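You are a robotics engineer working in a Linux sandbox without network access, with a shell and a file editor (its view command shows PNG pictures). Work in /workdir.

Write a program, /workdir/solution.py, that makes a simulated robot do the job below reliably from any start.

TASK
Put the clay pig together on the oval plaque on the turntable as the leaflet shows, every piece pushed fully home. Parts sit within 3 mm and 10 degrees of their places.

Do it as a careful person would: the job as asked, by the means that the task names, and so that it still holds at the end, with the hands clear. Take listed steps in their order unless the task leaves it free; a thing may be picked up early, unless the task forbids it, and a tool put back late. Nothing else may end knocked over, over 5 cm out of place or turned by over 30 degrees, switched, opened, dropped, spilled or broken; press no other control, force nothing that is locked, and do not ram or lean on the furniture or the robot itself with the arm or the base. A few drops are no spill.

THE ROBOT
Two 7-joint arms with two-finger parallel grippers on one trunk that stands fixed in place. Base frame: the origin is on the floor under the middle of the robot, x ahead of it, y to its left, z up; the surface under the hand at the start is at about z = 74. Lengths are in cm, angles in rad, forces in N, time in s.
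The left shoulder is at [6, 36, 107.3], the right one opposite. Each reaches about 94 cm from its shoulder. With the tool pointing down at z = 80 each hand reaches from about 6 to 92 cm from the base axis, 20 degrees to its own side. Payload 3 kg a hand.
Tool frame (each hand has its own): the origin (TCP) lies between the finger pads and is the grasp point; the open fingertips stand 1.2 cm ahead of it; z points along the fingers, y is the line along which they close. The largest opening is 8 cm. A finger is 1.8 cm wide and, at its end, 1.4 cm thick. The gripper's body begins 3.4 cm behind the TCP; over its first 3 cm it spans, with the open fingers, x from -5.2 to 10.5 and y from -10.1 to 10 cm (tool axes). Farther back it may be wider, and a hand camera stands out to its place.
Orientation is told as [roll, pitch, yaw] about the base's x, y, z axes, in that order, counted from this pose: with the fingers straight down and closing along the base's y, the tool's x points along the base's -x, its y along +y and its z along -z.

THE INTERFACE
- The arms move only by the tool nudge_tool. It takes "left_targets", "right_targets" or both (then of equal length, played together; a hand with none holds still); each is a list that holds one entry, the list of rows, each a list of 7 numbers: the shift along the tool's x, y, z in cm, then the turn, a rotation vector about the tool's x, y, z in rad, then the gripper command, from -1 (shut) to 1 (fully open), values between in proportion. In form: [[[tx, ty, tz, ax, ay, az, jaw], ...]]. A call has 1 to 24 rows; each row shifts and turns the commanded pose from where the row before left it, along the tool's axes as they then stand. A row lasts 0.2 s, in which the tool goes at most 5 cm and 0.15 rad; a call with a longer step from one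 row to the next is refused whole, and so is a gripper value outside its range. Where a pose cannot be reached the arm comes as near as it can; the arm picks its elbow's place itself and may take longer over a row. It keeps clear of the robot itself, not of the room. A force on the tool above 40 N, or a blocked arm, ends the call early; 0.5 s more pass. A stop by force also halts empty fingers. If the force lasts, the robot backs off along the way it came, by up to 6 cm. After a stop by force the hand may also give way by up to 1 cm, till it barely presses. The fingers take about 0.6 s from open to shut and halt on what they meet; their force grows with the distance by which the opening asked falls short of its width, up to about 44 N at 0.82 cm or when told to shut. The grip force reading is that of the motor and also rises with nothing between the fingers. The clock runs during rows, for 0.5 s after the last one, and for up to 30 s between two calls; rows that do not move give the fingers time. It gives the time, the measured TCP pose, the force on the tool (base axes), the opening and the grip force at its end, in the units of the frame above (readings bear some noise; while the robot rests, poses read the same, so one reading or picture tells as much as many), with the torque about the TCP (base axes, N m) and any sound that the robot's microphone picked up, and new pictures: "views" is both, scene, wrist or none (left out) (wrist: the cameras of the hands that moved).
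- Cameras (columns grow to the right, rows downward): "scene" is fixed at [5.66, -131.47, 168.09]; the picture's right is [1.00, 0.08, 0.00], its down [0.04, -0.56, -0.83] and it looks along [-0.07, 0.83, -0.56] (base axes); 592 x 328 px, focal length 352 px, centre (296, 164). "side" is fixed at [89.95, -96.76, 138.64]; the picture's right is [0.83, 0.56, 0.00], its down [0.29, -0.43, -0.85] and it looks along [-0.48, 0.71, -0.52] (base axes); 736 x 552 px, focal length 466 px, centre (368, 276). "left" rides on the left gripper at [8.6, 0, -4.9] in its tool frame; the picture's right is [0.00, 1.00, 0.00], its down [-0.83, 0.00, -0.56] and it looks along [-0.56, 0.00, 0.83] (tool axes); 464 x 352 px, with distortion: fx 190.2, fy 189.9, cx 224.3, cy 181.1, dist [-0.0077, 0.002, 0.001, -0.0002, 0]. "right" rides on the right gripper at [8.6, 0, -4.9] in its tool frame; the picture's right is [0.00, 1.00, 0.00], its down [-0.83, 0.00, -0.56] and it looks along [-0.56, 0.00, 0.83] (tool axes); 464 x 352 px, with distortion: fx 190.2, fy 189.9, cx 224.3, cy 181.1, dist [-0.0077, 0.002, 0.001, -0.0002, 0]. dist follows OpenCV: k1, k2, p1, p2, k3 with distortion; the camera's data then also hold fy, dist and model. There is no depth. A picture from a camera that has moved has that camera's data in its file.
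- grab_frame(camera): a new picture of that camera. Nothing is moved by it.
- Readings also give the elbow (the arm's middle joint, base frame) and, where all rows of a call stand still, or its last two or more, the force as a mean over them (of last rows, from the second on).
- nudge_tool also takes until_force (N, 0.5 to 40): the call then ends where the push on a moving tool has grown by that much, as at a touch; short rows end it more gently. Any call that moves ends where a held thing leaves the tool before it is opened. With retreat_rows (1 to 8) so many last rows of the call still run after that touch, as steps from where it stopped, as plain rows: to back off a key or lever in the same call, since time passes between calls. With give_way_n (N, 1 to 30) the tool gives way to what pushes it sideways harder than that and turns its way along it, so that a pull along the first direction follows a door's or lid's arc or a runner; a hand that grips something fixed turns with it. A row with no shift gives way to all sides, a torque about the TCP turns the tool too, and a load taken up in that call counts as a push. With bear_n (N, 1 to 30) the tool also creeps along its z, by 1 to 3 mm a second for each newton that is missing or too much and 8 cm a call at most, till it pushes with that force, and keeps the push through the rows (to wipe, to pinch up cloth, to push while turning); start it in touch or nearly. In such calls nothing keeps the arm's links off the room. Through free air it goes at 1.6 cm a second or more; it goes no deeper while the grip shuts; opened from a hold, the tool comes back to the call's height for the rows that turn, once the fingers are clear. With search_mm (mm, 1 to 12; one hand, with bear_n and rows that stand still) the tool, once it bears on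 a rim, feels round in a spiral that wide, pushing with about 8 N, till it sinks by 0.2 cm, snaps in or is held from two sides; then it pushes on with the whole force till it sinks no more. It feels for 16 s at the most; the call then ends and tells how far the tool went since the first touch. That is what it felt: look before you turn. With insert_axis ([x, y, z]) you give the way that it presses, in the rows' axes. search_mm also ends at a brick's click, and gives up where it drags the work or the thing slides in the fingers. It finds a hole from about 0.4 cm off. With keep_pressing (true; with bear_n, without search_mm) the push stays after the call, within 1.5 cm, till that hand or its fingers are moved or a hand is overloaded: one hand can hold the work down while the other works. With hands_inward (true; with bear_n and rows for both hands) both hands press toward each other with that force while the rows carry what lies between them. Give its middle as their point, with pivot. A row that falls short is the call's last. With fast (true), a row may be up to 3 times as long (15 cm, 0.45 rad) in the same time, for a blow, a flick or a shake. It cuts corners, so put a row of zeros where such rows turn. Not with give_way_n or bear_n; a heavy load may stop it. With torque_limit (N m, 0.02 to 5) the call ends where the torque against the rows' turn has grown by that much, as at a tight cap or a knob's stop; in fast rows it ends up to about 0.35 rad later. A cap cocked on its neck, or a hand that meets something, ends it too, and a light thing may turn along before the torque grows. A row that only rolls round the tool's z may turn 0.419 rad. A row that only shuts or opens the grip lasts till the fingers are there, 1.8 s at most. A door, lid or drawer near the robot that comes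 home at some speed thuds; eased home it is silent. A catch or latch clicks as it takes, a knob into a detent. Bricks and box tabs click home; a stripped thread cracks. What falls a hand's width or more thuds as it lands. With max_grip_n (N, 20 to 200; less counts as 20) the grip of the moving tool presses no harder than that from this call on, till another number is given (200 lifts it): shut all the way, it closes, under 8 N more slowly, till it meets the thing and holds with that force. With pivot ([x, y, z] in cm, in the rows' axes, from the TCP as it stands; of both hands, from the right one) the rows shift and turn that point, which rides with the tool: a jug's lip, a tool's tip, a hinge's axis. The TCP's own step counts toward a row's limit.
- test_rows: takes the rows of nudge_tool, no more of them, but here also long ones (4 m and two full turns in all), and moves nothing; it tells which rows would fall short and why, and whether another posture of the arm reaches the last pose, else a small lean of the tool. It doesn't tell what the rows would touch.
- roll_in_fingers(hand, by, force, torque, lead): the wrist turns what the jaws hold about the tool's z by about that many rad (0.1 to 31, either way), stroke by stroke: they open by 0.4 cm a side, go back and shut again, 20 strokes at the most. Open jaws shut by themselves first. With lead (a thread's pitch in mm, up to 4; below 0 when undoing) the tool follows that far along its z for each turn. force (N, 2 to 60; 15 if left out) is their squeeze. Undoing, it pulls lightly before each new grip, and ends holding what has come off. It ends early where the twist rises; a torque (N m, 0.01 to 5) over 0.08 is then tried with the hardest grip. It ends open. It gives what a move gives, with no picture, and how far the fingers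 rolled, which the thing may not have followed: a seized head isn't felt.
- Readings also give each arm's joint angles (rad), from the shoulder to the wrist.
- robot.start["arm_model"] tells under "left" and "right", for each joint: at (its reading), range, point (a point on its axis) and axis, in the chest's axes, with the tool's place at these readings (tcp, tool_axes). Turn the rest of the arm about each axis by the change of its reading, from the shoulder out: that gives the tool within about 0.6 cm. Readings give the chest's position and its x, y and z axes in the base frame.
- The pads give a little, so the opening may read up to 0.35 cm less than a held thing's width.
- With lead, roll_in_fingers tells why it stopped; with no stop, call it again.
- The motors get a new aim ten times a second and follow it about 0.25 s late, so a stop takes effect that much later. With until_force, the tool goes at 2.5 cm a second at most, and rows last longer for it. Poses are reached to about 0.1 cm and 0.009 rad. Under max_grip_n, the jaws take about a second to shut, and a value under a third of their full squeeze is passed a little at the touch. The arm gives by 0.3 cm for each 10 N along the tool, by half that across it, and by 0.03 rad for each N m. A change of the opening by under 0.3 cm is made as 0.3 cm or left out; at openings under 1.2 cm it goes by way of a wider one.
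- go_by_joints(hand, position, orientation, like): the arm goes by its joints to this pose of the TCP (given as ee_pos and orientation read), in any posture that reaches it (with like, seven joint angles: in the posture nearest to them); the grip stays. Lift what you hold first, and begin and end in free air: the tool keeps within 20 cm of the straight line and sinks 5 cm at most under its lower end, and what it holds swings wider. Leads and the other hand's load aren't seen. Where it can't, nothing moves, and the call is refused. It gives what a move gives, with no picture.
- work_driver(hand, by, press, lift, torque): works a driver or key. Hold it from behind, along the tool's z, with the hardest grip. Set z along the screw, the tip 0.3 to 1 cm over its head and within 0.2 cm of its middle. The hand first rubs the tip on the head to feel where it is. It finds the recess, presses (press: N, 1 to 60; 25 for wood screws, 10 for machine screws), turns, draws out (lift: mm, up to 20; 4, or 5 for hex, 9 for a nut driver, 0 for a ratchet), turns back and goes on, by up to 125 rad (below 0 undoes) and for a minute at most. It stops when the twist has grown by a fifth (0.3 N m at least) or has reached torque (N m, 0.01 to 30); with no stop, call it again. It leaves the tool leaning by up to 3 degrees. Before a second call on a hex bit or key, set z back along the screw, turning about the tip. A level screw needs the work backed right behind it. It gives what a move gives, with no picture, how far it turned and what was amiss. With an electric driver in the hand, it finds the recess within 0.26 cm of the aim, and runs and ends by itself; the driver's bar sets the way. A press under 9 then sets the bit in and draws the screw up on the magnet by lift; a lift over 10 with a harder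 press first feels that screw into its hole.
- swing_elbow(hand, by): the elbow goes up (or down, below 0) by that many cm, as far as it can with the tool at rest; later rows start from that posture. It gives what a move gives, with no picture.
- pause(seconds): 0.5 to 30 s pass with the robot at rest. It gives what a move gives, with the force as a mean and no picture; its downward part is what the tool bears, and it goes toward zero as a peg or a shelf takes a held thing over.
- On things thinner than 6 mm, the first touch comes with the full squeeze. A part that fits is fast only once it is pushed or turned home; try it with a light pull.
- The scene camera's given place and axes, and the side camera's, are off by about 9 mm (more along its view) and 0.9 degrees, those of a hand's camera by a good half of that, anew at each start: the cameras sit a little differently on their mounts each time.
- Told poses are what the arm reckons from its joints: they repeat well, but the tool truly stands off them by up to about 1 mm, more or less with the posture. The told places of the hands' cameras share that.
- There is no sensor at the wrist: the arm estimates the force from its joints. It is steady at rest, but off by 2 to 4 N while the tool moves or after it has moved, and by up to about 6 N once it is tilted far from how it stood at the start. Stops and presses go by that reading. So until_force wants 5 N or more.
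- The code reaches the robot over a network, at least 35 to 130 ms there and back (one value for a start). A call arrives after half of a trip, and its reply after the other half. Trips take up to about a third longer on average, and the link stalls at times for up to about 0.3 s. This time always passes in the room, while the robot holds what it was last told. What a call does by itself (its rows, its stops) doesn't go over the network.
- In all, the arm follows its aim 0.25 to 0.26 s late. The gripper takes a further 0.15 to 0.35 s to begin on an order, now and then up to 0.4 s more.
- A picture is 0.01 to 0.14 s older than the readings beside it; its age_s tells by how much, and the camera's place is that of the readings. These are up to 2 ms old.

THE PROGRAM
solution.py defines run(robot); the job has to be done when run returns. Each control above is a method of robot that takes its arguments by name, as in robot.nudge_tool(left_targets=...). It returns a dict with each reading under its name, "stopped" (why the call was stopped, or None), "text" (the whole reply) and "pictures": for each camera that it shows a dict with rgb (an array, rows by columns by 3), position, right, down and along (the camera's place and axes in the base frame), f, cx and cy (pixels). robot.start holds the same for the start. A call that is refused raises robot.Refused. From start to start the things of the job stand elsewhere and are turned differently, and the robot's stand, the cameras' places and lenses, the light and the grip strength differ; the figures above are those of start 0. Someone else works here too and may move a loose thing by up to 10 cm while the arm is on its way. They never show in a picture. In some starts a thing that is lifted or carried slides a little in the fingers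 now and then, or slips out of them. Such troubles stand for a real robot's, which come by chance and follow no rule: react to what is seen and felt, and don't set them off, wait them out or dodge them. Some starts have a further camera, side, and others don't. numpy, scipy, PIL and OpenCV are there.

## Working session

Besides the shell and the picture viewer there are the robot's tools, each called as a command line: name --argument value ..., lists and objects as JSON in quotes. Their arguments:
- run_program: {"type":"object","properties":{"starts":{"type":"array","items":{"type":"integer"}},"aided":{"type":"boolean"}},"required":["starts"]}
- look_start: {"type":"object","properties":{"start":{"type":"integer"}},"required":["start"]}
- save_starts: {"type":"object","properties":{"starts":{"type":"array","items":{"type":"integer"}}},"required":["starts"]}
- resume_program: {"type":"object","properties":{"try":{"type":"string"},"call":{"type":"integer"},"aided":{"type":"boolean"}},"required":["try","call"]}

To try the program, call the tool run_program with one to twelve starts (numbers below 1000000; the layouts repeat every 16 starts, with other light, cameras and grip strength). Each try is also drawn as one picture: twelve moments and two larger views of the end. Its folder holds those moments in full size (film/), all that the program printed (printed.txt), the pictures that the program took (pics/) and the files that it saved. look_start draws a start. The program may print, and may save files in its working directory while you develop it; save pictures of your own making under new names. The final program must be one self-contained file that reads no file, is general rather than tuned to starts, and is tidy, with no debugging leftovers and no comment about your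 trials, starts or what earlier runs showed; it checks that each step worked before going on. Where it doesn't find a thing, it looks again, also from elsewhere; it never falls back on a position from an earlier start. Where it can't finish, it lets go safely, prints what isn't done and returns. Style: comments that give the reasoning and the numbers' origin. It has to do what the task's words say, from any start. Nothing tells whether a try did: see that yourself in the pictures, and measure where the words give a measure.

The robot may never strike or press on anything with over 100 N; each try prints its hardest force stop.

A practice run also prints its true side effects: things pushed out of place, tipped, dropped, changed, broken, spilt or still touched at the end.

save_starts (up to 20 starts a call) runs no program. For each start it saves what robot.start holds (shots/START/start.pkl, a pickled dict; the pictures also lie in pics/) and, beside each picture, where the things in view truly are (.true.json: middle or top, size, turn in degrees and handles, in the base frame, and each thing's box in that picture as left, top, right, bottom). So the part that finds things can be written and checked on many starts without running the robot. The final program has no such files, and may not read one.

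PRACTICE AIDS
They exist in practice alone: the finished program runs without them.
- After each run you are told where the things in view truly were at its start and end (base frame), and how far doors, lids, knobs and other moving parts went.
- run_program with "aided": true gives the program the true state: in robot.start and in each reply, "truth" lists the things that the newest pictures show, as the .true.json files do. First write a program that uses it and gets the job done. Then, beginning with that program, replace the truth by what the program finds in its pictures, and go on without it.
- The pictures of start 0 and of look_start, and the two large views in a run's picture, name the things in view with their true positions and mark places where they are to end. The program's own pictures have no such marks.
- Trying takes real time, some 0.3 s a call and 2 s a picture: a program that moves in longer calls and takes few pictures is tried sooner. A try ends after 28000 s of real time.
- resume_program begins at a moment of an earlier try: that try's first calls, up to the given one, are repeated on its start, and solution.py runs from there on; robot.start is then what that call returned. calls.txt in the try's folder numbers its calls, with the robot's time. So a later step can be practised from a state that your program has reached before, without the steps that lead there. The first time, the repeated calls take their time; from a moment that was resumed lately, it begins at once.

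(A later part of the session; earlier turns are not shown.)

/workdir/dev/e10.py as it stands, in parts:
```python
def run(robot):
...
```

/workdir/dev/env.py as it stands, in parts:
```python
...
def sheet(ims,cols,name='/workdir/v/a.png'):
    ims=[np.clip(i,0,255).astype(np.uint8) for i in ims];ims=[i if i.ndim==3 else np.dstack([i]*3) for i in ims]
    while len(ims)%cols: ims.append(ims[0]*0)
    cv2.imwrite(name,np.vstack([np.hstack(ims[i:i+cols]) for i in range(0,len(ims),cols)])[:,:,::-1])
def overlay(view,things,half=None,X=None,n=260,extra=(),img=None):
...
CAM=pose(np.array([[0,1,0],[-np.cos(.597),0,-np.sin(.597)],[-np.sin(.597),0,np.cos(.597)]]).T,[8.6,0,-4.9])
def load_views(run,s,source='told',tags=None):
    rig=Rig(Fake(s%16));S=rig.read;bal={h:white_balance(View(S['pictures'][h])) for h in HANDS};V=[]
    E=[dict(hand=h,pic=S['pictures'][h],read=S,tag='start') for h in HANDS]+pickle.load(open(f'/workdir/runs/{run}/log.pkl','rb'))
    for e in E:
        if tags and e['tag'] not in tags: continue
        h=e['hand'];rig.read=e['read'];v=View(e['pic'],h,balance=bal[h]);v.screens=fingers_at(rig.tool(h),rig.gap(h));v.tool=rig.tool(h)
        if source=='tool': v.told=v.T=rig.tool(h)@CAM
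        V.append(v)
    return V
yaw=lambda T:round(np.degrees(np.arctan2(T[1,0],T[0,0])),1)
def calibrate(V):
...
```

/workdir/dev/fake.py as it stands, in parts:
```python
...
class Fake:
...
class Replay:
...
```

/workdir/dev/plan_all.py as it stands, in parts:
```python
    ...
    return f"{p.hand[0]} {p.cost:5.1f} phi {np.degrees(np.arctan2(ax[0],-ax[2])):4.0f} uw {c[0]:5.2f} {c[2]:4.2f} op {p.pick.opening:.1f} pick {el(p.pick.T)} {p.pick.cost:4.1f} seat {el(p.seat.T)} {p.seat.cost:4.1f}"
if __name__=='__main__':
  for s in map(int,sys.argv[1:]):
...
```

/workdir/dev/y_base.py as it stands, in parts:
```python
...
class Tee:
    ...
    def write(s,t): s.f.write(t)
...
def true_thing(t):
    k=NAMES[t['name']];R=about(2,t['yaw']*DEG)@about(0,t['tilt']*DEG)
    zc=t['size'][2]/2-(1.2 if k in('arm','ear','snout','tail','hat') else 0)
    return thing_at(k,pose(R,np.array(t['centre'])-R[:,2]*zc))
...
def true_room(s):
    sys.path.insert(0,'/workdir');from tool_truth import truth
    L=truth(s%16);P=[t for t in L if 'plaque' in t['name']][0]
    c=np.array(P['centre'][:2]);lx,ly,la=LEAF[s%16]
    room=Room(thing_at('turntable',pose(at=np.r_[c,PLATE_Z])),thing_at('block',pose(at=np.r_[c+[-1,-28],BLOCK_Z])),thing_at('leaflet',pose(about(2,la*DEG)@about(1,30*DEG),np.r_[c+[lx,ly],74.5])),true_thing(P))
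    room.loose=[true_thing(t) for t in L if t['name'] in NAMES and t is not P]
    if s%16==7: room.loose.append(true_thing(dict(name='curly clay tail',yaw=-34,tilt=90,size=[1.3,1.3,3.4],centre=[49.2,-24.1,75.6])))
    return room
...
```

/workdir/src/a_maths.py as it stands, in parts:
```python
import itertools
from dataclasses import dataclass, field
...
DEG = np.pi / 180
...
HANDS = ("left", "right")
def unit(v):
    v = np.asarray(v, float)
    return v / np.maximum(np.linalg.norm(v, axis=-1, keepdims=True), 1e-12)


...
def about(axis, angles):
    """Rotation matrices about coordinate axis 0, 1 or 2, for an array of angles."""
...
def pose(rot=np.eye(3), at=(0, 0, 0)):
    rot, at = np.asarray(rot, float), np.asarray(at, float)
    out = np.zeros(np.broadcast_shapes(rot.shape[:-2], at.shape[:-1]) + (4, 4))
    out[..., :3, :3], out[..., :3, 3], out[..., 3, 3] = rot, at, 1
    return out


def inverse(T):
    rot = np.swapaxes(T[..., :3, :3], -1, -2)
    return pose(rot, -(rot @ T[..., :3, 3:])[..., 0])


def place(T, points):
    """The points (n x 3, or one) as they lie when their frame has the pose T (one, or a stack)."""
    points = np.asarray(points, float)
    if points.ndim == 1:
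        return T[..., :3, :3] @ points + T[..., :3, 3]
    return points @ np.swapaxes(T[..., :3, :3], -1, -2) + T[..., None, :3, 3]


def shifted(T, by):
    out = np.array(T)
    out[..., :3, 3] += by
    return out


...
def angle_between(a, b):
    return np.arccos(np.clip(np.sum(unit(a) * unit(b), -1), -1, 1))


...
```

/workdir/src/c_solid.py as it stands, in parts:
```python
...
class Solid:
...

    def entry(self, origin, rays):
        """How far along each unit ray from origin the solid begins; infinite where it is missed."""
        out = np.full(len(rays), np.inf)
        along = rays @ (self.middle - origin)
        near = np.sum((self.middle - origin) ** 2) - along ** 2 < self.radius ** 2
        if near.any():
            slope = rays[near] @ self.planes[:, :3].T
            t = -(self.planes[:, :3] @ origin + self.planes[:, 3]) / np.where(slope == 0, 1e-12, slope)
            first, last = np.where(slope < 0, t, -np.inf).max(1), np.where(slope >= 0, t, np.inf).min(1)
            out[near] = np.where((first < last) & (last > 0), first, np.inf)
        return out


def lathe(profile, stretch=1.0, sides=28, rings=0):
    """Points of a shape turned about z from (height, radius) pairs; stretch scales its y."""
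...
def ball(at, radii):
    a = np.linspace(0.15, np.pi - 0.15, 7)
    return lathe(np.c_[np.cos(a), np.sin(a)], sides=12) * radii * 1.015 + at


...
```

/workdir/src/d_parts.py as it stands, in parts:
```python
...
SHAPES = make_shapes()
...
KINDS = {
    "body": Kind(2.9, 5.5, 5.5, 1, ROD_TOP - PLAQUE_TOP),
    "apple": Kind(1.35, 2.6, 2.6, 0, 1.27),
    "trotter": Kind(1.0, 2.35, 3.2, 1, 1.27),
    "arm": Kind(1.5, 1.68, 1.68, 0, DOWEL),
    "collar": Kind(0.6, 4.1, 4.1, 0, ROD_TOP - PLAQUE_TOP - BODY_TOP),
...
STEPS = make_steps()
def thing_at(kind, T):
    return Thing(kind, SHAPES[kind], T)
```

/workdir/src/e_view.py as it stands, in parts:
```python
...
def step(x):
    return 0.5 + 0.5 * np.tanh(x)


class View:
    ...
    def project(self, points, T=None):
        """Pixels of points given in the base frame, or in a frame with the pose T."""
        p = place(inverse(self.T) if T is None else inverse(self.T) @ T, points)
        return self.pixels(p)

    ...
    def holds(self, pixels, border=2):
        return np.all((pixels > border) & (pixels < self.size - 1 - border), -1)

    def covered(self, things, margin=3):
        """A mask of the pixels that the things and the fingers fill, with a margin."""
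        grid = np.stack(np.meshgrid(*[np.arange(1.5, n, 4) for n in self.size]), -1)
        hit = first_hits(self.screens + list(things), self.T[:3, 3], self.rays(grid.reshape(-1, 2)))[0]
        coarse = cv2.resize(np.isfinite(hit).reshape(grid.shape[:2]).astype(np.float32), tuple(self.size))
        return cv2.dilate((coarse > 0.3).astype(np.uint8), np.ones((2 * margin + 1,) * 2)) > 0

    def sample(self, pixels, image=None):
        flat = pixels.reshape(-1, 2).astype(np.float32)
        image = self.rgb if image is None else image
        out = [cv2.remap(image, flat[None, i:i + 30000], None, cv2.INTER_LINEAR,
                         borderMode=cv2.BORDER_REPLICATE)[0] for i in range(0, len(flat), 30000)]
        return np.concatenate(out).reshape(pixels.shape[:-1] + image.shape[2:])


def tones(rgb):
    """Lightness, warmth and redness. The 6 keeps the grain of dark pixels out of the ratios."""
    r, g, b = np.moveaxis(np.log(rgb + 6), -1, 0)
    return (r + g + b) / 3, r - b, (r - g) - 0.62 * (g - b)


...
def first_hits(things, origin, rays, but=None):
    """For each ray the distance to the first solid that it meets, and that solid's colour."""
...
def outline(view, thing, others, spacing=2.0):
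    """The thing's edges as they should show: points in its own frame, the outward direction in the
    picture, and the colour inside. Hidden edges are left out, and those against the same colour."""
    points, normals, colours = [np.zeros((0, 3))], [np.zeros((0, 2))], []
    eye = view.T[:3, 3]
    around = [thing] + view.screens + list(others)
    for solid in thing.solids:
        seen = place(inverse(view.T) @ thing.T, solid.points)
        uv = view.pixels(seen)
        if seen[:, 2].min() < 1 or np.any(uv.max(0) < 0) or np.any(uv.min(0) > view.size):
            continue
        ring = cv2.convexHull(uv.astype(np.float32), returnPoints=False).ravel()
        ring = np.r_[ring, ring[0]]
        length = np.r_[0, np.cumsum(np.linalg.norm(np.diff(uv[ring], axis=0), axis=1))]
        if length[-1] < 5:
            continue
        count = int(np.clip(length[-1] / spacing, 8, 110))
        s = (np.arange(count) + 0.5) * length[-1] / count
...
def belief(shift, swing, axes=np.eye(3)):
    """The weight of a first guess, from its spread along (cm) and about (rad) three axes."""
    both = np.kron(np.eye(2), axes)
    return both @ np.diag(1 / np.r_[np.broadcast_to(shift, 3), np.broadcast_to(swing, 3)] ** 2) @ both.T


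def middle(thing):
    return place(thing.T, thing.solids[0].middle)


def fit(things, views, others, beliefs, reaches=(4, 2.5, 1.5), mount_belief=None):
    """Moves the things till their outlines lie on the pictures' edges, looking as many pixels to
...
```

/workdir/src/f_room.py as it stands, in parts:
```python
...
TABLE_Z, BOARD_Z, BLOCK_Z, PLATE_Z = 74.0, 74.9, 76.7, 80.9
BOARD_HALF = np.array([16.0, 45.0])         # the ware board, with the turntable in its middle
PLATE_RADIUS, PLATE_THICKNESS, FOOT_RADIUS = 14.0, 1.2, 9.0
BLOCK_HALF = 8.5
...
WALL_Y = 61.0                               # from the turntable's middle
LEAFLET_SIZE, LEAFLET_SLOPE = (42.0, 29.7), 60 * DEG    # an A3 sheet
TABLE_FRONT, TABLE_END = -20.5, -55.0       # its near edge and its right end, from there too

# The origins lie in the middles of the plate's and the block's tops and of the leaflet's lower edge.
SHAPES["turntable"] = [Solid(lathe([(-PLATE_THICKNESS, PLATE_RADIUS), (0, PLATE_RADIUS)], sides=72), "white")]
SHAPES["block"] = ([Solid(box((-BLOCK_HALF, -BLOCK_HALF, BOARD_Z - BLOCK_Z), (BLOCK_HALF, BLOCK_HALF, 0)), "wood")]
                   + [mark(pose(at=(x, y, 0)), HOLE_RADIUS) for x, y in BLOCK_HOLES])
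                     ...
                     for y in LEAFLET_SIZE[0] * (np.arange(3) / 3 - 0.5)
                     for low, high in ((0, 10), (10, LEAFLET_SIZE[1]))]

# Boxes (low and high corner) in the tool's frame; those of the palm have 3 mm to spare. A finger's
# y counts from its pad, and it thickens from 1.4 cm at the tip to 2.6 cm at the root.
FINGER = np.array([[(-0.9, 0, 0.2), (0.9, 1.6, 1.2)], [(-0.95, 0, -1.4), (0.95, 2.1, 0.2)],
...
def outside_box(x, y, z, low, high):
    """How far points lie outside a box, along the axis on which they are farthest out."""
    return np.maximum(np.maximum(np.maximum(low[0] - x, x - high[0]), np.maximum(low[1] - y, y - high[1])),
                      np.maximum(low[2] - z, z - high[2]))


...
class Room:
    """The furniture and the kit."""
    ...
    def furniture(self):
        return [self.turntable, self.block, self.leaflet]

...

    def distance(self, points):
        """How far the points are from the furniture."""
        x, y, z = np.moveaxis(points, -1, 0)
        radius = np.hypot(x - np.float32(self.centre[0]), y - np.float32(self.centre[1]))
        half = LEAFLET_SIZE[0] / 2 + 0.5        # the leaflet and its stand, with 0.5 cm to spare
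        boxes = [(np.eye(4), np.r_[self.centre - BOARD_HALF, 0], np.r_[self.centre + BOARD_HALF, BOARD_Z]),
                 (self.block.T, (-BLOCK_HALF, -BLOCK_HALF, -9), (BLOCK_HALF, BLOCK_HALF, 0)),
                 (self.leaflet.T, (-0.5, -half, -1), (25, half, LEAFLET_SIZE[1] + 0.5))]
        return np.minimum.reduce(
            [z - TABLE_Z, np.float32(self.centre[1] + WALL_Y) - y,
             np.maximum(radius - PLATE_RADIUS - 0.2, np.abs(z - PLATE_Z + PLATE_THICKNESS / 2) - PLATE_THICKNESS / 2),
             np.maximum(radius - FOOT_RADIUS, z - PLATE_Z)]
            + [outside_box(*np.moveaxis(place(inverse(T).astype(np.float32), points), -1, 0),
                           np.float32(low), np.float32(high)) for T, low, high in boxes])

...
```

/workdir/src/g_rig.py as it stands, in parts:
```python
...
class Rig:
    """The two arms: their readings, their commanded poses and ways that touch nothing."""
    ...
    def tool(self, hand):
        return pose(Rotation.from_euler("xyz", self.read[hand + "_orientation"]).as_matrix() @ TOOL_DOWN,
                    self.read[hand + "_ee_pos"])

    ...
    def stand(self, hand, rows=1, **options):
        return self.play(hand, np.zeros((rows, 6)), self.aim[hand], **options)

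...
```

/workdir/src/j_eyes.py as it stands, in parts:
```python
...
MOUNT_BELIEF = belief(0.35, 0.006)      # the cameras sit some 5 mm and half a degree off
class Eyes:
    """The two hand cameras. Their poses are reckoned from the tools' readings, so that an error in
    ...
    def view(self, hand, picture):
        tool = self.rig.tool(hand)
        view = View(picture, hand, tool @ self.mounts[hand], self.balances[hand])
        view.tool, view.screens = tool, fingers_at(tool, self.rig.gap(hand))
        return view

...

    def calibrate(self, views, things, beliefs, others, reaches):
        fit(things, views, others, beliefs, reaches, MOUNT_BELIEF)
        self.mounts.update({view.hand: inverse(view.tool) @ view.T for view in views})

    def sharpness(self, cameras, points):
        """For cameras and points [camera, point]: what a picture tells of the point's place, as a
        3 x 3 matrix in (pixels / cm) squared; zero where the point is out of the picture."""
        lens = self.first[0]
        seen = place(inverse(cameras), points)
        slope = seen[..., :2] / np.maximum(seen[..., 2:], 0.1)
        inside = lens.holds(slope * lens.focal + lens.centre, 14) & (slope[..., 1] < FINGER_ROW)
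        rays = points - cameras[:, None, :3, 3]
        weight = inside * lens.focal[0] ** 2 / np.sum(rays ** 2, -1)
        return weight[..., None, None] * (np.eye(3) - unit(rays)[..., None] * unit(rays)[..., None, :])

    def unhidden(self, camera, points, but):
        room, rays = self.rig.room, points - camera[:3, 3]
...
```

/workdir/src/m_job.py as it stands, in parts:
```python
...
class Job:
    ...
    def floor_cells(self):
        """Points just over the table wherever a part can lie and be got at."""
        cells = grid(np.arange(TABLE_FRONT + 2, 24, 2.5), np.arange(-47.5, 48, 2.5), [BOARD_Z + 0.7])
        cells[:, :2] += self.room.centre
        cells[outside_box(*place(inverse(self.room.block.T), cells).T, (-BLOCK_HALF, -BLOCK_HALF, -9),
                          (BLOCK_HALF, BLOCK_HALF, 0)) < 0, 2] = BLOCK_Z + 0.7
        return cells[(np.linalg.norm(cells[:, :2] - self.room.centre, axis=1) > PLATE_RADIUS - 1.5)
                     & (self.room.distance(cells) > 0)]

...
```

View /workdir/v/a.png

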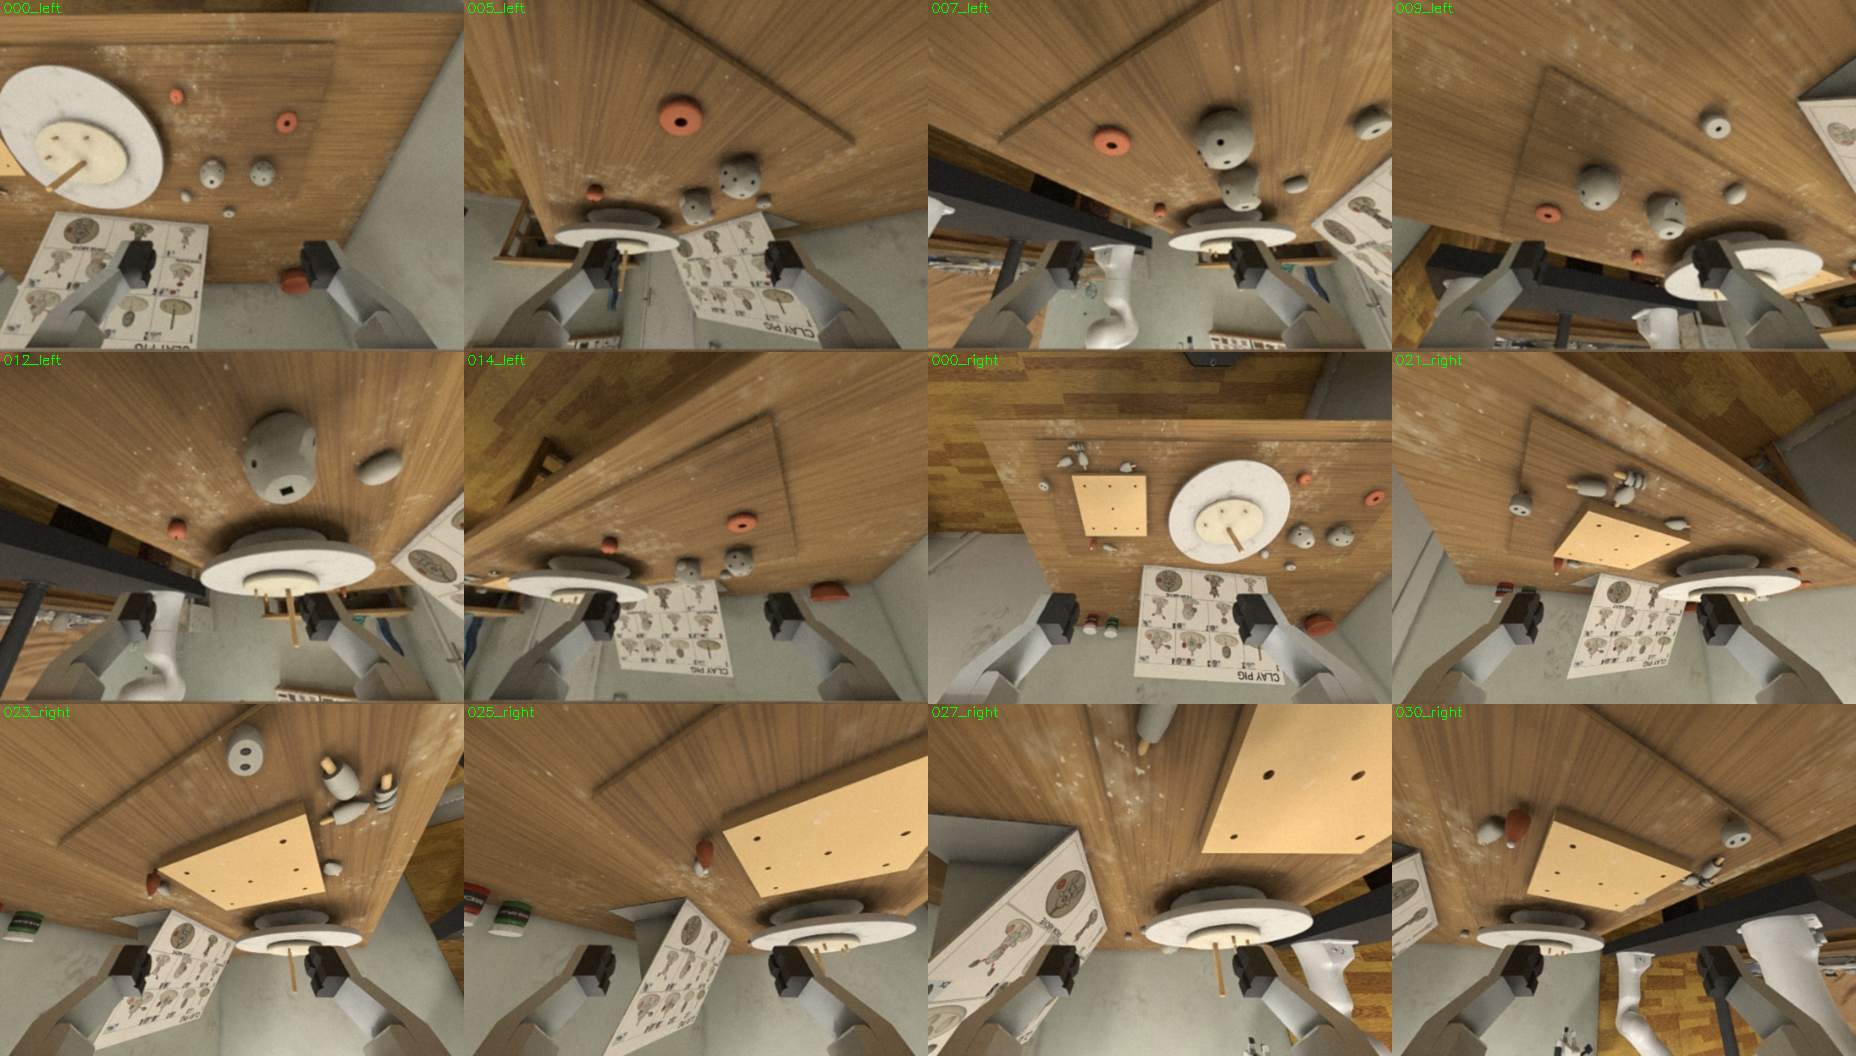

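```bash
cd /workdir; python3 - <<'EOF'
s=open('src/f_room.py').read()
s=s.replace('''SHAPES["turntable"] = [Solid(lathe([(-PLATE_THICKNESS, PLATE_RADIUS), (0, PLATE_RADIUS)], sides=72), "white")]
''','''# Solids of the colour "vague" only hide things: the turntable's foot and the leaflet's stand.
SHAPES["turntable"] = [Solid(lathe([(-PLATE_THICKNESS, PLATE_RADIUS), (0, PLATE_RADIUS)], sides=72), "white"),
                       Solid(lathe([(BOARD_Z - PLATE_Z, FOOT_RADIUS), (-PLATE_THICKNESS, FOOT_RADIUS)]), "vague")]
''')
s=s.replace('''LEAFLET_SIZE[1]))]
''','''LEAFLET_SIZE[1]))]
SHAPES["leaflet"].append(Solid([(x, y * LEAFLET_SIZE[0], z) for y in (-0.5, 0.5)
                                for x, z in ((0.2, 0), (0.2, LEAFLET_SIZE[1]), (19, 11))], "vague"))
''')
s=s.replace('"grip")','"vague")')
open('src/f_room.py','w').write(s)
s=open('src/e_view.py').read()
s=s.replace("if seen[:, 2].min() < 1 or np.any","if solid.colour == \"vague\" or seen[:, 2].min() < 1 or np.any")
open('src/e_view.py','w').write(s)
s=open('src/j_eyes.py').read()
s=s.replace('''        weight = inside * lens.focal[0] ** 2 / np.sum(rays ** 2, -1)
''','''        weight = inside * lens.focal[0] ** 2 / np.sum(rays ** 2, -1)
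        # Parts on the table hide each other in a flat view, so only views over 40 degrees count fully.
        weight *= np.where(points[:, 2] < PLATE_Z, np.clip((-unit(rays)[..., 2] - 0.5) / 0.2, 0, 1), 1)
''')
open('src/j_eyes.py','w').write(s)
s=open('dev/env.py').read()
a=s.index('def load_views');b=s.index('yaw=lambda')
s=s[:a]+'''def load_views(run,s,tags=None):
    rig=Rig(Fake(s%16));S=rig.read;V=[]
    if s>=16:
        P={h:{**json.load(open(f'/workdir/runs/{run}/pics/000_{h}.json')),'rgb':cv2.imread(f'/workdir/runs/{run}/pics/000_{h}.png')[:,:,::-1]} for h in HANDS}
        rig.read={**S,'pictures':P}
    E=Eyes(rig);V=list(E.first) if s<16 else []
    for e in pickle.load(open(f'/workdir/runs/{run}/log.pkl','rb')):
        if tags and e['tag'] not in tags: continue
        h=e['hand'];rig.read=e['read'];V.append(E.view(h,e['pic']));V[-1].tag=e['tag'];V[-1].truth=e.get('truth')
    return V
def true_calibrate(V,s):
    R=true_room(s);th=[R.turntable,R.block,R.plaque]
    fit(th,V,[R.leaflet],[belief(.02,.001)]*3,(10,6,3,2,1.5),MOUNT_BELIEF);return R
'''+s[b:s.index('def calibrate')]
open('dev/env.py','w').write(s)
EOF
cat > /tmp/t.py <<'EOF'
exec(open('/workdir/dev/env.py').read())
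ims=[]
for run,s in(('006_start0',0),('008_start2',2),('012_start0',0)):
    V=load_views(run,s);R=true_room(s)
    V0=load_views(f'013_start{s}',s);true_calibrate(V0,s);M={v.hand:inverse(v.tool)@v.T for v in V0}
    for v in V: v.T=v.tool@M[v.hand]
    for t in R.loose:
        if t.kind in('trotter','tail'):
            c=middle(t);W=[v for v in V if v.holds(v.project(c),30) and np.linalg.norm(c-v.T[:3,3])<16]
            for v in W[:3]:
                im=overlay(v,[],2.3,c,230)
                u=v.project(np.array([c,place(t.T,[0,-2,1.])]));d=unit(u[1]-u[0])*100
                cv2.circle(im,(int(115+d[0]),int(115+d[1])),3,(0,255,0),-1);ims.append(im)
sheet(ims[:24],8)
EOF
python3 /tmp/t.py
```

```text
(no output)
```

View /workdir/v/a.png

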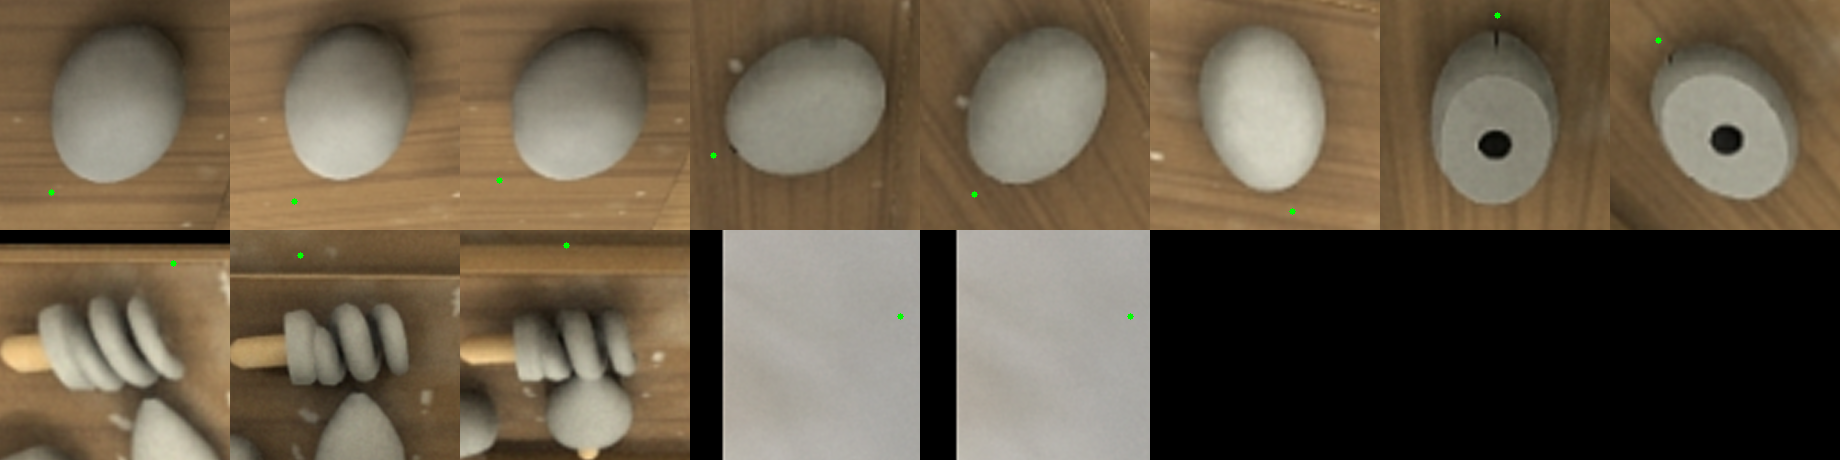

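```bash
cd /workdir; cat > /tmp/t.py <<'EOF'
exec(open('/workdir/dev/env.py').read())
ims=[]
for run,s in(('010_start0',0),('012_start0',0),('008_start2',2),('014_start18',18),('014_start17',17),('014_start20',20),('014_start27',27)):
    V=load_views(run,s);R=true_room(s)
    if s<16:
        V0=load_views(f'013_start{s}',s);true_calibrate(V0,s);M={v.hand:inverse(v.tool)@v.T for v in V0}
        for v in V: v.T=v.tool@M[v.hand]
    else: true_calibrate(V,s)
    for v in V:
        for t in ([true_thing(t) for t in v.truth if 'trotter' in t['name']] if getattr(v,'truth',0) else [t for t in R.loose if t.kind=='trotter']):
            c=middle(t);d=place(inverse(t.T),v.T[:3,3])
            if v.holds(v.project(c),20) and np.linalg.norm(d)<22 and unit(d)[1]<-.45 and len(ims)<24:
                fit([t],[v],[],[belief(.03,.01)],(3,2))
                im=overlay(v,[],2.3,c,230);k=115/(2.3*v.focal[0]/place(inverse(v.T),c)[2])
                for z,y in((.2,1.4),(.6,1.6),(1.,1.65),(1.4,1.57)):
                    u=(v.project(np.array([[.35,-y,z]]),t.T)[0]-v.project(c))*k+115;cv2.circle(im,tuple(u.round().astype(int)),1,(0,255,0),-1)
                cv2.putText(im,f'{run[:3]} {d.round()}',(2,12),0,.4,(255,255,0));ims.append(im)
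sheet(ims[:24],8)
EOF
python3 /tmp/t.py
```

```text
(no output)
```

View /workdir/v/a.png

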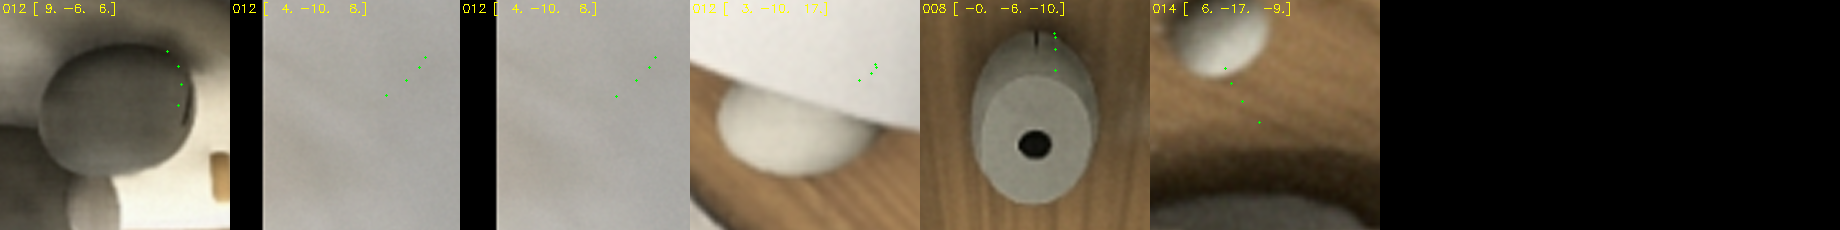

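```bash
cd /workdir
python3 - <<'EOF'
s=open('src/f_room.py').read()
s=s.replace('''    def distance(self, points):''','''    def floor(self, points, inset=0.0):
        """The height of the top that lies under the points, of which each counts that much smaller."""
        flat = points[..., :2] - self.centre
        on_block = np.abs(place(inverse(self.block.T), points)[..., :2]).max(-1) < BLOCK_HALF - inset
        return np.where(on_block, BLOCK_Z, np.where(np.all(np.abs(flat) < BOARD_HALF - inset, -1), BOARD_Z, TABLE_Z))

    def on_table(self, points):
        x, y = np.moveaxis(points[..., :2] - self.centre, -1, 0)
        return (x > TABLE_FRONT) & (x < TABLE_BACK) & (y > TABLE_END) & (y < WALL_Y)

    def distance(self, points):''')
s=s.replace("TABLE_FRONT, TABLE_END = -20.5, -55.0       # its near edge and its right end, from there too","TABLE_FRONT, TABLE_BACK, TABLE_END = -20.5, 36.0, -55.0     # the part of it that is in reach")
open('src/f_room.py','w').write(s)
s=open('src/m_job.py').read()
s=s.replace('''        cells[outside_box(*place(inverse(self.room.block.T), cells).T, (-BLOCK_HALF, -BLOCK_HALF, -9),
                          (BLOCK_HALF, BLOCK_HALF, 0)) < 0, 2] = BLOCK_Z + 0.7
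''','''        cells[:, 2] = self.room.floor(cells) + 0.7
''')
open('src/m_job.py','w').write(s)
s=open('src/e_view.py').read()
s=s.replace('''    def covered(self, things, margin=3):
        """A mask of the pixels that the things and the fingers fill, with a margin."""
        grid = np.stack(np.meshgrid(*[np.arange(1.5, n, 4) for n in self.size]), -1)
        hit = first_hits(self.screens + list(things), self.T[:3, 3], self.rays(grid.reshape(-1, 2)))[0]
        coarse = cv2.resize(np.isfinite(hit).reshape(grid.shape[:2]).astype(np.float32), tuple(self.size))
        return cv2.dilate((coarse > 0.3).astype(np.uint8), np.ones((2 * margin + 1,) * 2)) > 0
''','''    def coarse_rays(self):
        return self.rays(grid(*[np.arange(1.5, n, 4) for n in self.size[::-1]])[:, ::-1])

    def spread(self, values):
        """A value to each of the coarse rays, as a picture."""
        return cv2.resize(values.reshape(-1, len(np.arange(1.5, self.size[0], 4))).astype(np.float32), tuple(self.size))

    def covered(self, things):
        """A mask of the pixels that the things and the fingers fill, with a margin."""
        hit = first_hits(self.screens + list(things), self.T[:3, 3], self.coarse_rays())[0]
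        return cv2.dilate(self.spread(np.isfinite(hit)), np.ones((5, 5))) > 0.3

    def scale(self, point):
        """Pixels to the cm at that point."""
        return self.focal[0] / np.linalg.norm(point - self.T[:3, 3], axis=-1)
''')
s=s.replace('''        flat = pixels.reshape(-1, 2).astype(np.float32)
        image = self.rgb if image is None else image
''','''        flat = pixels.reshape(-1, 2).astype(np.float32)
        image = self.rgb if image is None else image
        if not len(flat):
            return np.zeros(pixels.shape[:-1] + image.shape[2:])
''')
open('src/e_view.py','w').write(s)
EOF
cat > src/k_find.py <<'EOF'
# ----------------------------------------------------------------------------------------------
# Telling the loose parts. The pictures carve out the space that is filled with something of a
# part's colour; shapes are tried on each lump, fitted to the edges and judged by their pixels; and
# the kit's list decides between them.
# ----------------------------------------------------------------------------------------------
VOXEL = 0.3
# The tilts from upright in which each kind comes to rest on a top by itself. Others cost a little.
USUAL_TILTS = {"body": (0,), "head": (0,), "collar": (0,), "apple": (0,), "trotter": (0, 180), "arm": (0, 90),
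               "ear": (0, 90), "tail": (0, 90), "snout": (0, 90, 180), "hat": (0, 106)}


def part_likeness(rgb):
    """How much pixels look like clay and like the red parts. Dust on the wood is half as grey."""
    _, warmth, redness = tones(rgb)
    red = step((redness - 0.14) / 0.05)
    return step((0.31 - warmth) / 0.07) * (1 - red), red


def carve(room, views, low, high, known=()):
    """For each voxel of the box between the corners how surely it is clay and how surely red."""
    axes = [np.arange(a, b, VOXEL) for a, b in zip(low, high)]
    points = grid(*axes).astype(np.float32)
    alive = np.flatnonzero(room.on_table(points) & (room.distance(points) > -0.3))
    sums = np.zeros((len(points), 4), np.float32)           # clay, red, weight, and pictures
    for view in views:
        eye, rays = view.T[:3, 3], view.coarse_rays()
        lands = eye + rays * (TABLE_Z - eye[2]) / np.minimum(rays[:, 2:], -1e-3)
        blind = view.covered([room.turntable, room.leaflet, room.plaque] + room.built + list(known))
        sight = np.where(blind | (view.spread(room.on_table(lands)) < 0.9), 0,
                         view.spread(np.minimum(first_hits([room.block], eye, rays)[0], 200)))
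        pixels = view.project(points[alive])
        clay, red, free = view.sample(pixels, np.dstack([*part_likeness(view.rgb), sight]).astype(np.float32)).T
        far = np.linalg.norm(points[alive] - eye, axis=1)
        seen = view.holds(pixels) & (free > far)
        sums[alive] += np.c_[clay, red, np.ones(len(far)), far / 25] * (seen * 25 / far)[:, None]
        alive = alive[sums[alive, 2] - sums[alive, :2].sum(1) < 0.9 + 0.3 * sums[alive, 2]]
    share = np.zeros((len(points), 2), np.float32)
    share[alive] = sums[alive, :2] / np.maximum(sums[alive, 2:3], 0.8) * (sums[alive, 3:] > 1.5)
    return share.reshape(*map(len, axes), 2)


class Patch:
    """The pixels of a picture round a spot, with their votes for each colour against bare wood."""

    def __init__(self, room, view, centre, radius, known=()):
        self.view, self.eye, scale = view, view.T[:3, 3], view.scale(centre)
        rim = view.project(centre + ball(0, radius))
        stride = max(1.0, scale / 11)
        columns, rows = (np.arange(a, b, stride) for a, b in zip(np.maximum(rim.min(0), 1),
                                                                 np.minimum(rim.max(0), view.size - 2)))
        self.weight = 0
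        if min(len(rows), len(columns)) < 5 or place(inverse(view.T), centre)[2] < 3:
            return
        pixels = grid(rows, columns)[:, ::-1]
        rays, rgb = view.rays(pixels), view.sample(pixels)
        distance, behind = first_hits(view.screens + room.furniture() + [room.plaque] + room.built + list(known),
                                      self.eye, rays)
        lands = self.eye + rays * (TABLE_Z - self.eye[2]) / np.minimum(rays[:, 2:], -1e-3)
        clear = (distance > np.linalg.norm(centre - self.eye) - 1) & np.isin(behind, ("", "wood")) & room.on_table(lands)
        off = np.linalg.norm(np.cross(centre - self.eye, rays), axis=1)
        clear &= off < radius
        light, warmth, _ = tones(rgb)
        clay, red = part_likeness(rgb)
        table = clear & (behind == "") & (warmth > 0.45)
        bright = step((light - np.median(light[table] if table.any() else light) - 0.16) / 0.07)
        size = int(scale / stride) | 1
        spot = cv2.morphologyEx(light.reshape(len(rows), -1).astype(np.float32), cv2.MORPH_BLACKHAT,
                                cv2.getStructuringElement(cv2.MORPH_ELLIPSE, (size, size))).ravel()
        dark = step((spot - 0.35) / 0.12)
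        # Dowels and holes are small, but they tell which way a part points: they count double.
        votes = {"clay": 2 * clay - 1 - 0.5 * dark * clay, "red": 2 * red - 1, "white": clay - 0.3,
                 "wood": 2 * (bright * (1 - clay - red) - 0.25) * (behind == "") - clay - red,
                 "dark": 3 * np.maximum(dark, 0.5 * (1 - clay - red)) - 1}
        area = (stride * np.linalg.norm(centre - self.eye) / view.focal[0]) ** 2 * (rays @ view.T[:3, 2]) ** 3
        self.rays, self.area = rays[clear], area[clear]
        self.votes = {colour: vote[clear] * self.area for colour, vote in votes.items()}
        self.share = self.area.sum() / (np.pi * radius ** 2)
        self.weight = min(scale, 14) ** 2 * (self.area[off[clear] < 1.0].sum() > 0.6)

    def judge(self, thing):
        """The votes that the thing gets, its area in sight and its whole area, in square cm."""
        colours = first_hits([thing], self.eye, self.rays)[1]
        return np.array([sum(vote[colours == colour].sum() for colour, vote in self.votes.items()),
                         self.area[colours != ""].sum()])


def patches_at(room, views, centre, radius, known=(), most=5):
    near = sorted((view for view in views if view.holds(view.project(centre), -10)), key=lambda v: -v.scale(centre))
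    patches = [patch for patch in (Patch(room, view, centre, radius, known) for view in near[:most + 2]) if patch.weight]
    return sorted(patches, key=lambda patch: -patch.weight * patch.share)[:most]


def verdict(thing, patches):
    """The votes for the thing as a mean over the patches, and as a share of all that it could get."""
    weights = np.array([patch.weight for patch in patches])
    votes, areas = np.array([patch.judge(thing) for patch in patches]).T
    whole = np.minimum(np.array([patch.share for patch in patches]) + 0.25, 1)
    return weights @ votes / (weights @ whole), weights @ votes / max(weights @ areas, 1e-6)


@functools.cache
def attitudes(kind):
    """Ways in which the kind may lie, as poses with its middle over the origin and its lowest point
    at z = 0; which of them are usual; and points inside it and in a shell round it."""
    size, solids = KINDS[kind], [solid for solid in SHAPES[kind] if solid.colour != "dark"]
    tilts = sorted({0, 30, 60, 90, 120, 150, 180} | set(USUAL_TILTS[kind]))
    rolls = (0, 45, 90, 135) if size.width != size.depth else (0,)
    yaw, tilt, roll = np.array([(yaw, tilt, roll) for tilt in tilts for roll in rolls for yaw in range(0, 360, 15)
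                                if 0 < tilt < 180 or (roll == 0 and yaw < (180 if len(rolls) > 1 else 1))]).T
    rot = about(2, yaw * DEG) @ about(0, tilt * DEG) @ about(2, roll * DEG)
    at = -rot @ solids[0].middle
    at[:, 2] = -(rot[:, 2] @ np.concatenate([solid.points for solid in solids]).T).min(1)
    points = np.random.default_rng(0).uniform(-1, 1, (1500, 3)) * (solids[0].radius + 0.6) + solids[0].middle
    depth = solids[0].outside(points)
    probes = np.r_[points[depth < -0.1][:40], points[(depth > 0.15) & (depth < 0.6)][:40]]
    return pose(rot, at), np.isin(tilt, USUAL_TILTS[kind]) & (roll == 0), probes


def guesses(room, kind, filled, low, seed, most=3):
    """The best few ways, with axes well apart, to lay the kind into the filled voxels at the seed."""
    poses, usual, probes = attitudes(kind)
    floors = np.unique([room.floor(seed, inset) for inset in (-1.2, 0, 1.2)])
    shifts = grid(*[np.arange(-2, 3) * VOXEL] * 2, floors) + [*seed[:2], 0]
    cells = np.rint((place(poses, probes)[:, None] + (shifts - low)[:, None]) / VOXEL).astype(np.int32)
    inside = filled[tuple(np.moveaxis(np.clip(cells, 0, np.array(filled.shape) - 1), -1, 0))]
    match = inside[..., :40].mean(-1) - 0.4 * inside[..., 40:].mean(-1)
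    score, out = match.max(1) + 0.1 * usual, []
    while len(out) < most and score.max() > max([0.3] + [best - 0.2 for best, _, _ in out]):
        i = score.argmax()
        out.append((score[i], thing_at(kind, shifted(poses[i], shifts[match[i].argmax()])), usual[i]))
        score[(angle_between(poses[:, :3, 2], poses[i, :3, 2]) < 50 * DEG) & (usual <= usual[i])] = 0
    return out


def resting_belief(usual):
    return belief((0.5, 0.5, 0.004), (0.003, 0.003, 0.3)) if usual else belief((0.5, 0.5, 0.1), 0.2)


def turn_to_marks(thing, views, any_way):
    """Turns a rounded part about its axis, or any way, till its dark marks lie on dark spots."""
    marks = np.array([solid.middle for solid in thing.solids if solid.colour == "dark"])
    centre = thing.solids[0].middle
    turns = about(2, np.arange(0, 360, 6) * DEG)
    if any_way:
        turns = np.r_[turns, Rotation.random(12000, random_state=0).as_matrix()]
    poses = thing.T @ pose(turns, centre - turns @ centre)
    points, score = place(poses, marks), np.zeros(len(poses))
    for view in views:
        size = int(view.scale(middle(thing)) * 1.3) | 1
        spots = cv2.morphologyEx(tones(view.rgb)[0], cv2.MORPH_BLACKHAT, np.ones((size, size), np.uint8))
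        spots = cv2.GaussianBlur(np.minimum(spots, 0.8), (0, 0), size / 7)
        facing = np.sum(unit(points - middle(thing)) * unit(view.T[:3, 3] - points), -1)
        score += ((view.sample(view.project(points), spots) - 0.15) * np.clip(2 * facing - 0.5, 0, 1)).sum(1)
    thing.T = poses[score.argmax()]


def clash(a, b):
    """Whether two things would fill the same space."""
    return (np.linalg.norm(middle(a) - middle(b)) < 6
            and min(first.solids[0].outside(place(inverse(first.T) @ second.T, second.solids[0].skin)).min()
                    for first, second in ((a, b), (b, a))) < -0.3) or np.linalg.norm(middle(a) - middle(b)) < 1


def recognise(room, views, wanted, low, high, known=()):
    """Finds parts of the wanted kinds (a list, with repeats) in the box between the corners."""
    share = carve(room, views, low, high, known)
    candidates, scores = [], []
    for channel, colour in enumerate(("clay", "red")):
        kinds = [kind for kind in dict.fromkeys(wanted) if SHAPES[kind][0].colour == colour]
        filled = step((share[..., channel] - 0.62) / 0.15)
        left = ndimage.gaussian_filter(filled, 0.45 / VOXEL)
        spots = np.stack(np.nonzero(left > 0.2), -1)
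        spots, heights = low + VOXEL * spots, left[left > 0.2]
        heights = heights + 0.3 * ndimage.distance_transform_edt(left > 0.5, VOXEL)[left > 0.2]
        while kinds and len(heights) and heights.max() > 0.3:
            seed, tried = spots[heights.argmax()], []
            rough = [guess for kind in kinds for guess in guesses(room, kind, filled, low, seed)]
            large = any(KINDS[thing.kind].width > 4 for _, thing, _ in rough)
            patches = patches_at(room, views, seed, 4.6 if large else 3.6, known) if rough else []
            for _, thing, usual in rough if patches else ():
                seen_in = [patch.view for patch in patches]
                fit([thing], seen_in, [room.turntable, room.block], [resting_belief(usual)], (4, 2))
                if thing.kind in ("body", "head", "snout") or (thing.kind in ("trotter", "apple") and not usual):
                    turn_to_marks(thing, seen_in, not usual and thing.kind != "snout")
                    fit([thing], seen_in, [room.turntable, room.block], [resting_belief(usual)], (2.5, 1.5))
                score, quality = verdict(thing, patches)
                if quality > 0.35:
                    tried.append((score * (1 if usual else 0.93), thing))
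                    thing.info = (round(score, 2), round(quality, 2), bool(usual))
            heights[np.linalg.norm(spots - seed, axis=1) < 1.0] = 0
            if tried:
                best = max(tried, key=lambda pair: pair[0])[1]
                near = np.flatnonzero(np.linalg.norm(spots - seed, axis=1) < 6)
                heights[near[best.solids[0].outside(place(inverse(best.T), spots[near])) < 0.55]] = 0
                scores += [score for score, _ in tried]
                candidates += [thing for _, thing in tried]
    if not candidates:
        return []
    pairs = [np.isin(np.arange(len(candidates)), (i, j)) for i, j in itertools.combinations(range(len(candidates)), 2)
             if clash(candidates[i], candidates[j])]
    rows = [[thing.kind == kind for thing in candidates] for kind in KINDS] + pairs
    limits = [wanted.count(kind) for kind in KINDS] + [1] * len(pairs)
    chosen = optimize.milp(-np.array(scores), integrality=1, bounds=optimize.Bounds(0, 1),
                           constraints=optimize.LinearConstraint(np.array(rows, float), ub=limits)).x
    recognise.all = candidates
    return [thing for thing, taken in zip(candidates, chosen) if taken > 0.5]
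EOF
sed -i 's/^import itertools/import functools\nimport itertools/' src/a_maths.py
python3 - <<'EOF'
s=open('/workdir/src/c_solid.py').read()
s=s.replace('''    def entry(self''','''    def outside(self, points):
        """Roughly how far the points lie outside it; below zero inside."""
        return (points @ self.planes[:, :3].T + self.planes[:, 3]).max(-1)

    def entry(self''')
open('/workdir/src/c_solid.py','w').write(s)
EOF
cat > dev/t_find.py <<'EOF'
exec(open('/workdir/dev/env.py').read())
def report(found,R,verbose=False):
    o=[];bad=0
    for t in R.loose:
        c=[f for f in found if f.kind==t.kind and np.linalg.norm(middle(f)-middle(t))<1.2]
        if not c: o.append(f'MISSING {t.kind}{(middle(t)[:2]-R.centre).round()}');bad+=1;continue
        f=c[0];a=np.degrees(angle_between(f.T[:3,2],t.T[:3,2]));d=np.linalg.norm(middle(f)-middle(t))*10
        if t.kind=='collar': a=min(a,180-a)
        r=np.degrees(angle_between(f.T[:3,0],t.T[:3,0])) if KINDS[t.kind].turns else 0
        if t.kind not in('head','body'): r=min(r,180-r)
        flag=d>2.5 or a>15 or r>15;bad+=flag
        o.append(f"{t.kind[:3]} {d:.1f}/{a:.0f}/{r:.0f}"+('!!' if flag else ''))
        if flag or verbose: print('      ',t.kind,middle(t)-np.r_[R.centre,0],t.T[:3,2],[(c.kind[:3],*map(float,c.info),int(np.degrees(angle_between(c.T[:3,2],t.T[:3,2])))) for c in sorted(recognise.all,key=lambda c:-c.info[0]) if np.linalg.norm(middle(c)-middle(t))<1.3][:5])
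    return ' '.join(o)
if __name__=='__main__':
  for run in sys.argv[1:]:
    s=int(run.split('start')[1]);V=load_views(run,s);R=true_calibrate(V,s);t0=time.time()
    room=Room(R.turntable,R.block,R.leaflet,R.plaque)
    F=recognise(room,V,[k for k,_ in STEPS],np.r_[room.centre+[-21,-52],73.8],np.r_[room.centre+[27,52],82])
    print(run,round(time.time()-t0,1),len(recognise.all),report(F,R))
EOF
python3 dev/t_find.py 013_start0 013_start2 013_start4 013_start7
```

```text
bash:  3217 Killed                     python3 dev/t_find.py 013_start0 013_start2 013_start4 013_start7
```

```bash
cd /workdir; (ulimit -v 1500000; OPENBLAS_NUM_THREADS=1 python3 dev/t_find.py 013_start0 2>&1 | tail -8)
```

```text
Traceback (most recent call last):
  File "/workdir/dev/t_find.py", line 19, in <module>
    F=recognise(room,V,[k for k,_ in STEPS],np.r_[room.centre+[-21,-52],73.8],np.r_[room.centre+[27,52],82])
  File "/workdir/src/k_find.py", line 204, in recognise
    constraints=optimize.LinearConstraint(np.array(rows, float), ub=limits)).x
                                          ~~~~~~~~^^^^^^^^^^^^^
numpy._core._exceptions._ArrayMemoryError: Unable to allocate 3.57 GiB for an array with shape (247600, 1934) and data type float64
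```

```bash
cd /workdir; export OPENBLAS_NUM_THREADS=1; cat > /tmp/t.py <<'EOF'
exec(open('/workdir/dev/env.py').read())
ims=[]
for run in sys.argv[1:]:
    s=int(run.split('start')[1]);V=load_views(run,s);R=true_calibrate(V,s);t0=time.time()
    room=Room(R.turntable,R.block,R.leaflet,R.plaque)
    S=carve(room,V,np.r_[room.centre+[-21,-52],73.8],np.r_[room.centre+[27,52],82]);print(time.time()-t0)
    ims.append(cv2.resize(np.dstack([S[...,1].max(2),S[...,0].max(2),(S[...,0]>.62).sum(2)/12])[::-1,::-1]*255,None,fx=2,fy=2,interpolation=0))
    print((S[...,0]>.62).sum((0,1)))
sheet(ims,2)
EOF
python3 /tmp/t.py 013_start0 013_start2 013_start4 013_start7
```

```text
1.9303374290466309
[ 24  22  24 709 781 822 862 879 869 855 833 798 746 694 668 636 598 549 501 439 404 355 292 253 215 186 153 167]
1.838181734085083
[106 108 104 846 907 923 949 961 958 958 928 897 851 817 762 733 677 636 593 550 505 472 436 410 383 345 311 274]
1.5673975944519043
[  53   63   59  931  957  972 1001 1012  996  974  950  923  893  850  814  762  721  688  654  636  607  594  558  526  502  481  454  433]
1.8699276447296143
[  0   0   0 643 709 765 817 839 859 842 822 778 723 677 636 591 536 495 442 401 370 319 299 266 223 193 170 134]Traceback (most recent call last):
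  File "/tmp/t.py", line 9, in <module>
    sheet(ims,2)
    ~~~~~^^^^^^^
  File "<string>", line 7, in sheet
    return _nx.concatenate(arrs, 1, dtype=dtype, casting=casting)
           ~~~~~~~~~~~~~~~^^^^^^^^^^^^^^^^^^^^^^^^^^^^^^^^^^^^^^^
ValueError: all the input array dimensions except for the concatenation axis must match exactly, but along dimension 0, the array at index 0 has size 320 and the array at index 1 has size 322
```

View /workdir/v/a.png

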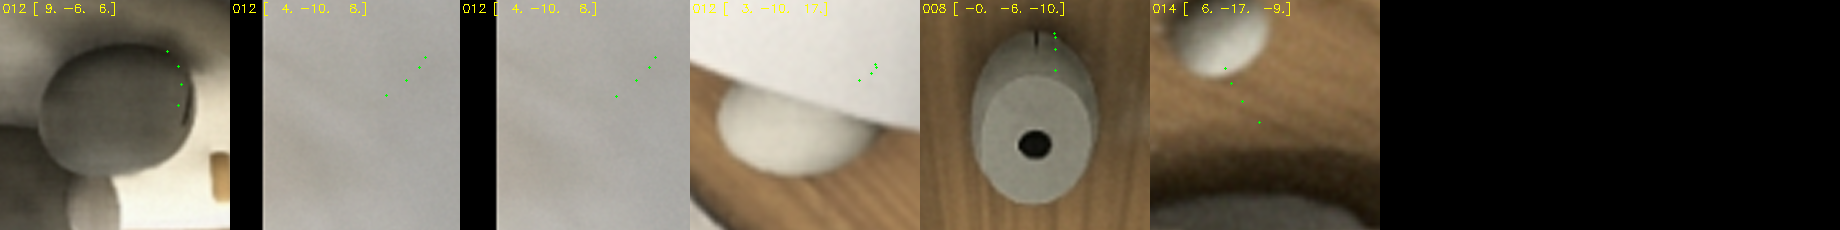

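```bash
cd /workdir; export OPENBLAS_NUM_THREADS=1; sed -i 's/None,fx=2,fy=2/(694,320)/' /tmp/t.py; python3 /tmp/t.py 013_start0 013_start2 013_start4 013_start7 >/dev/null
```

```text
(no output)
```

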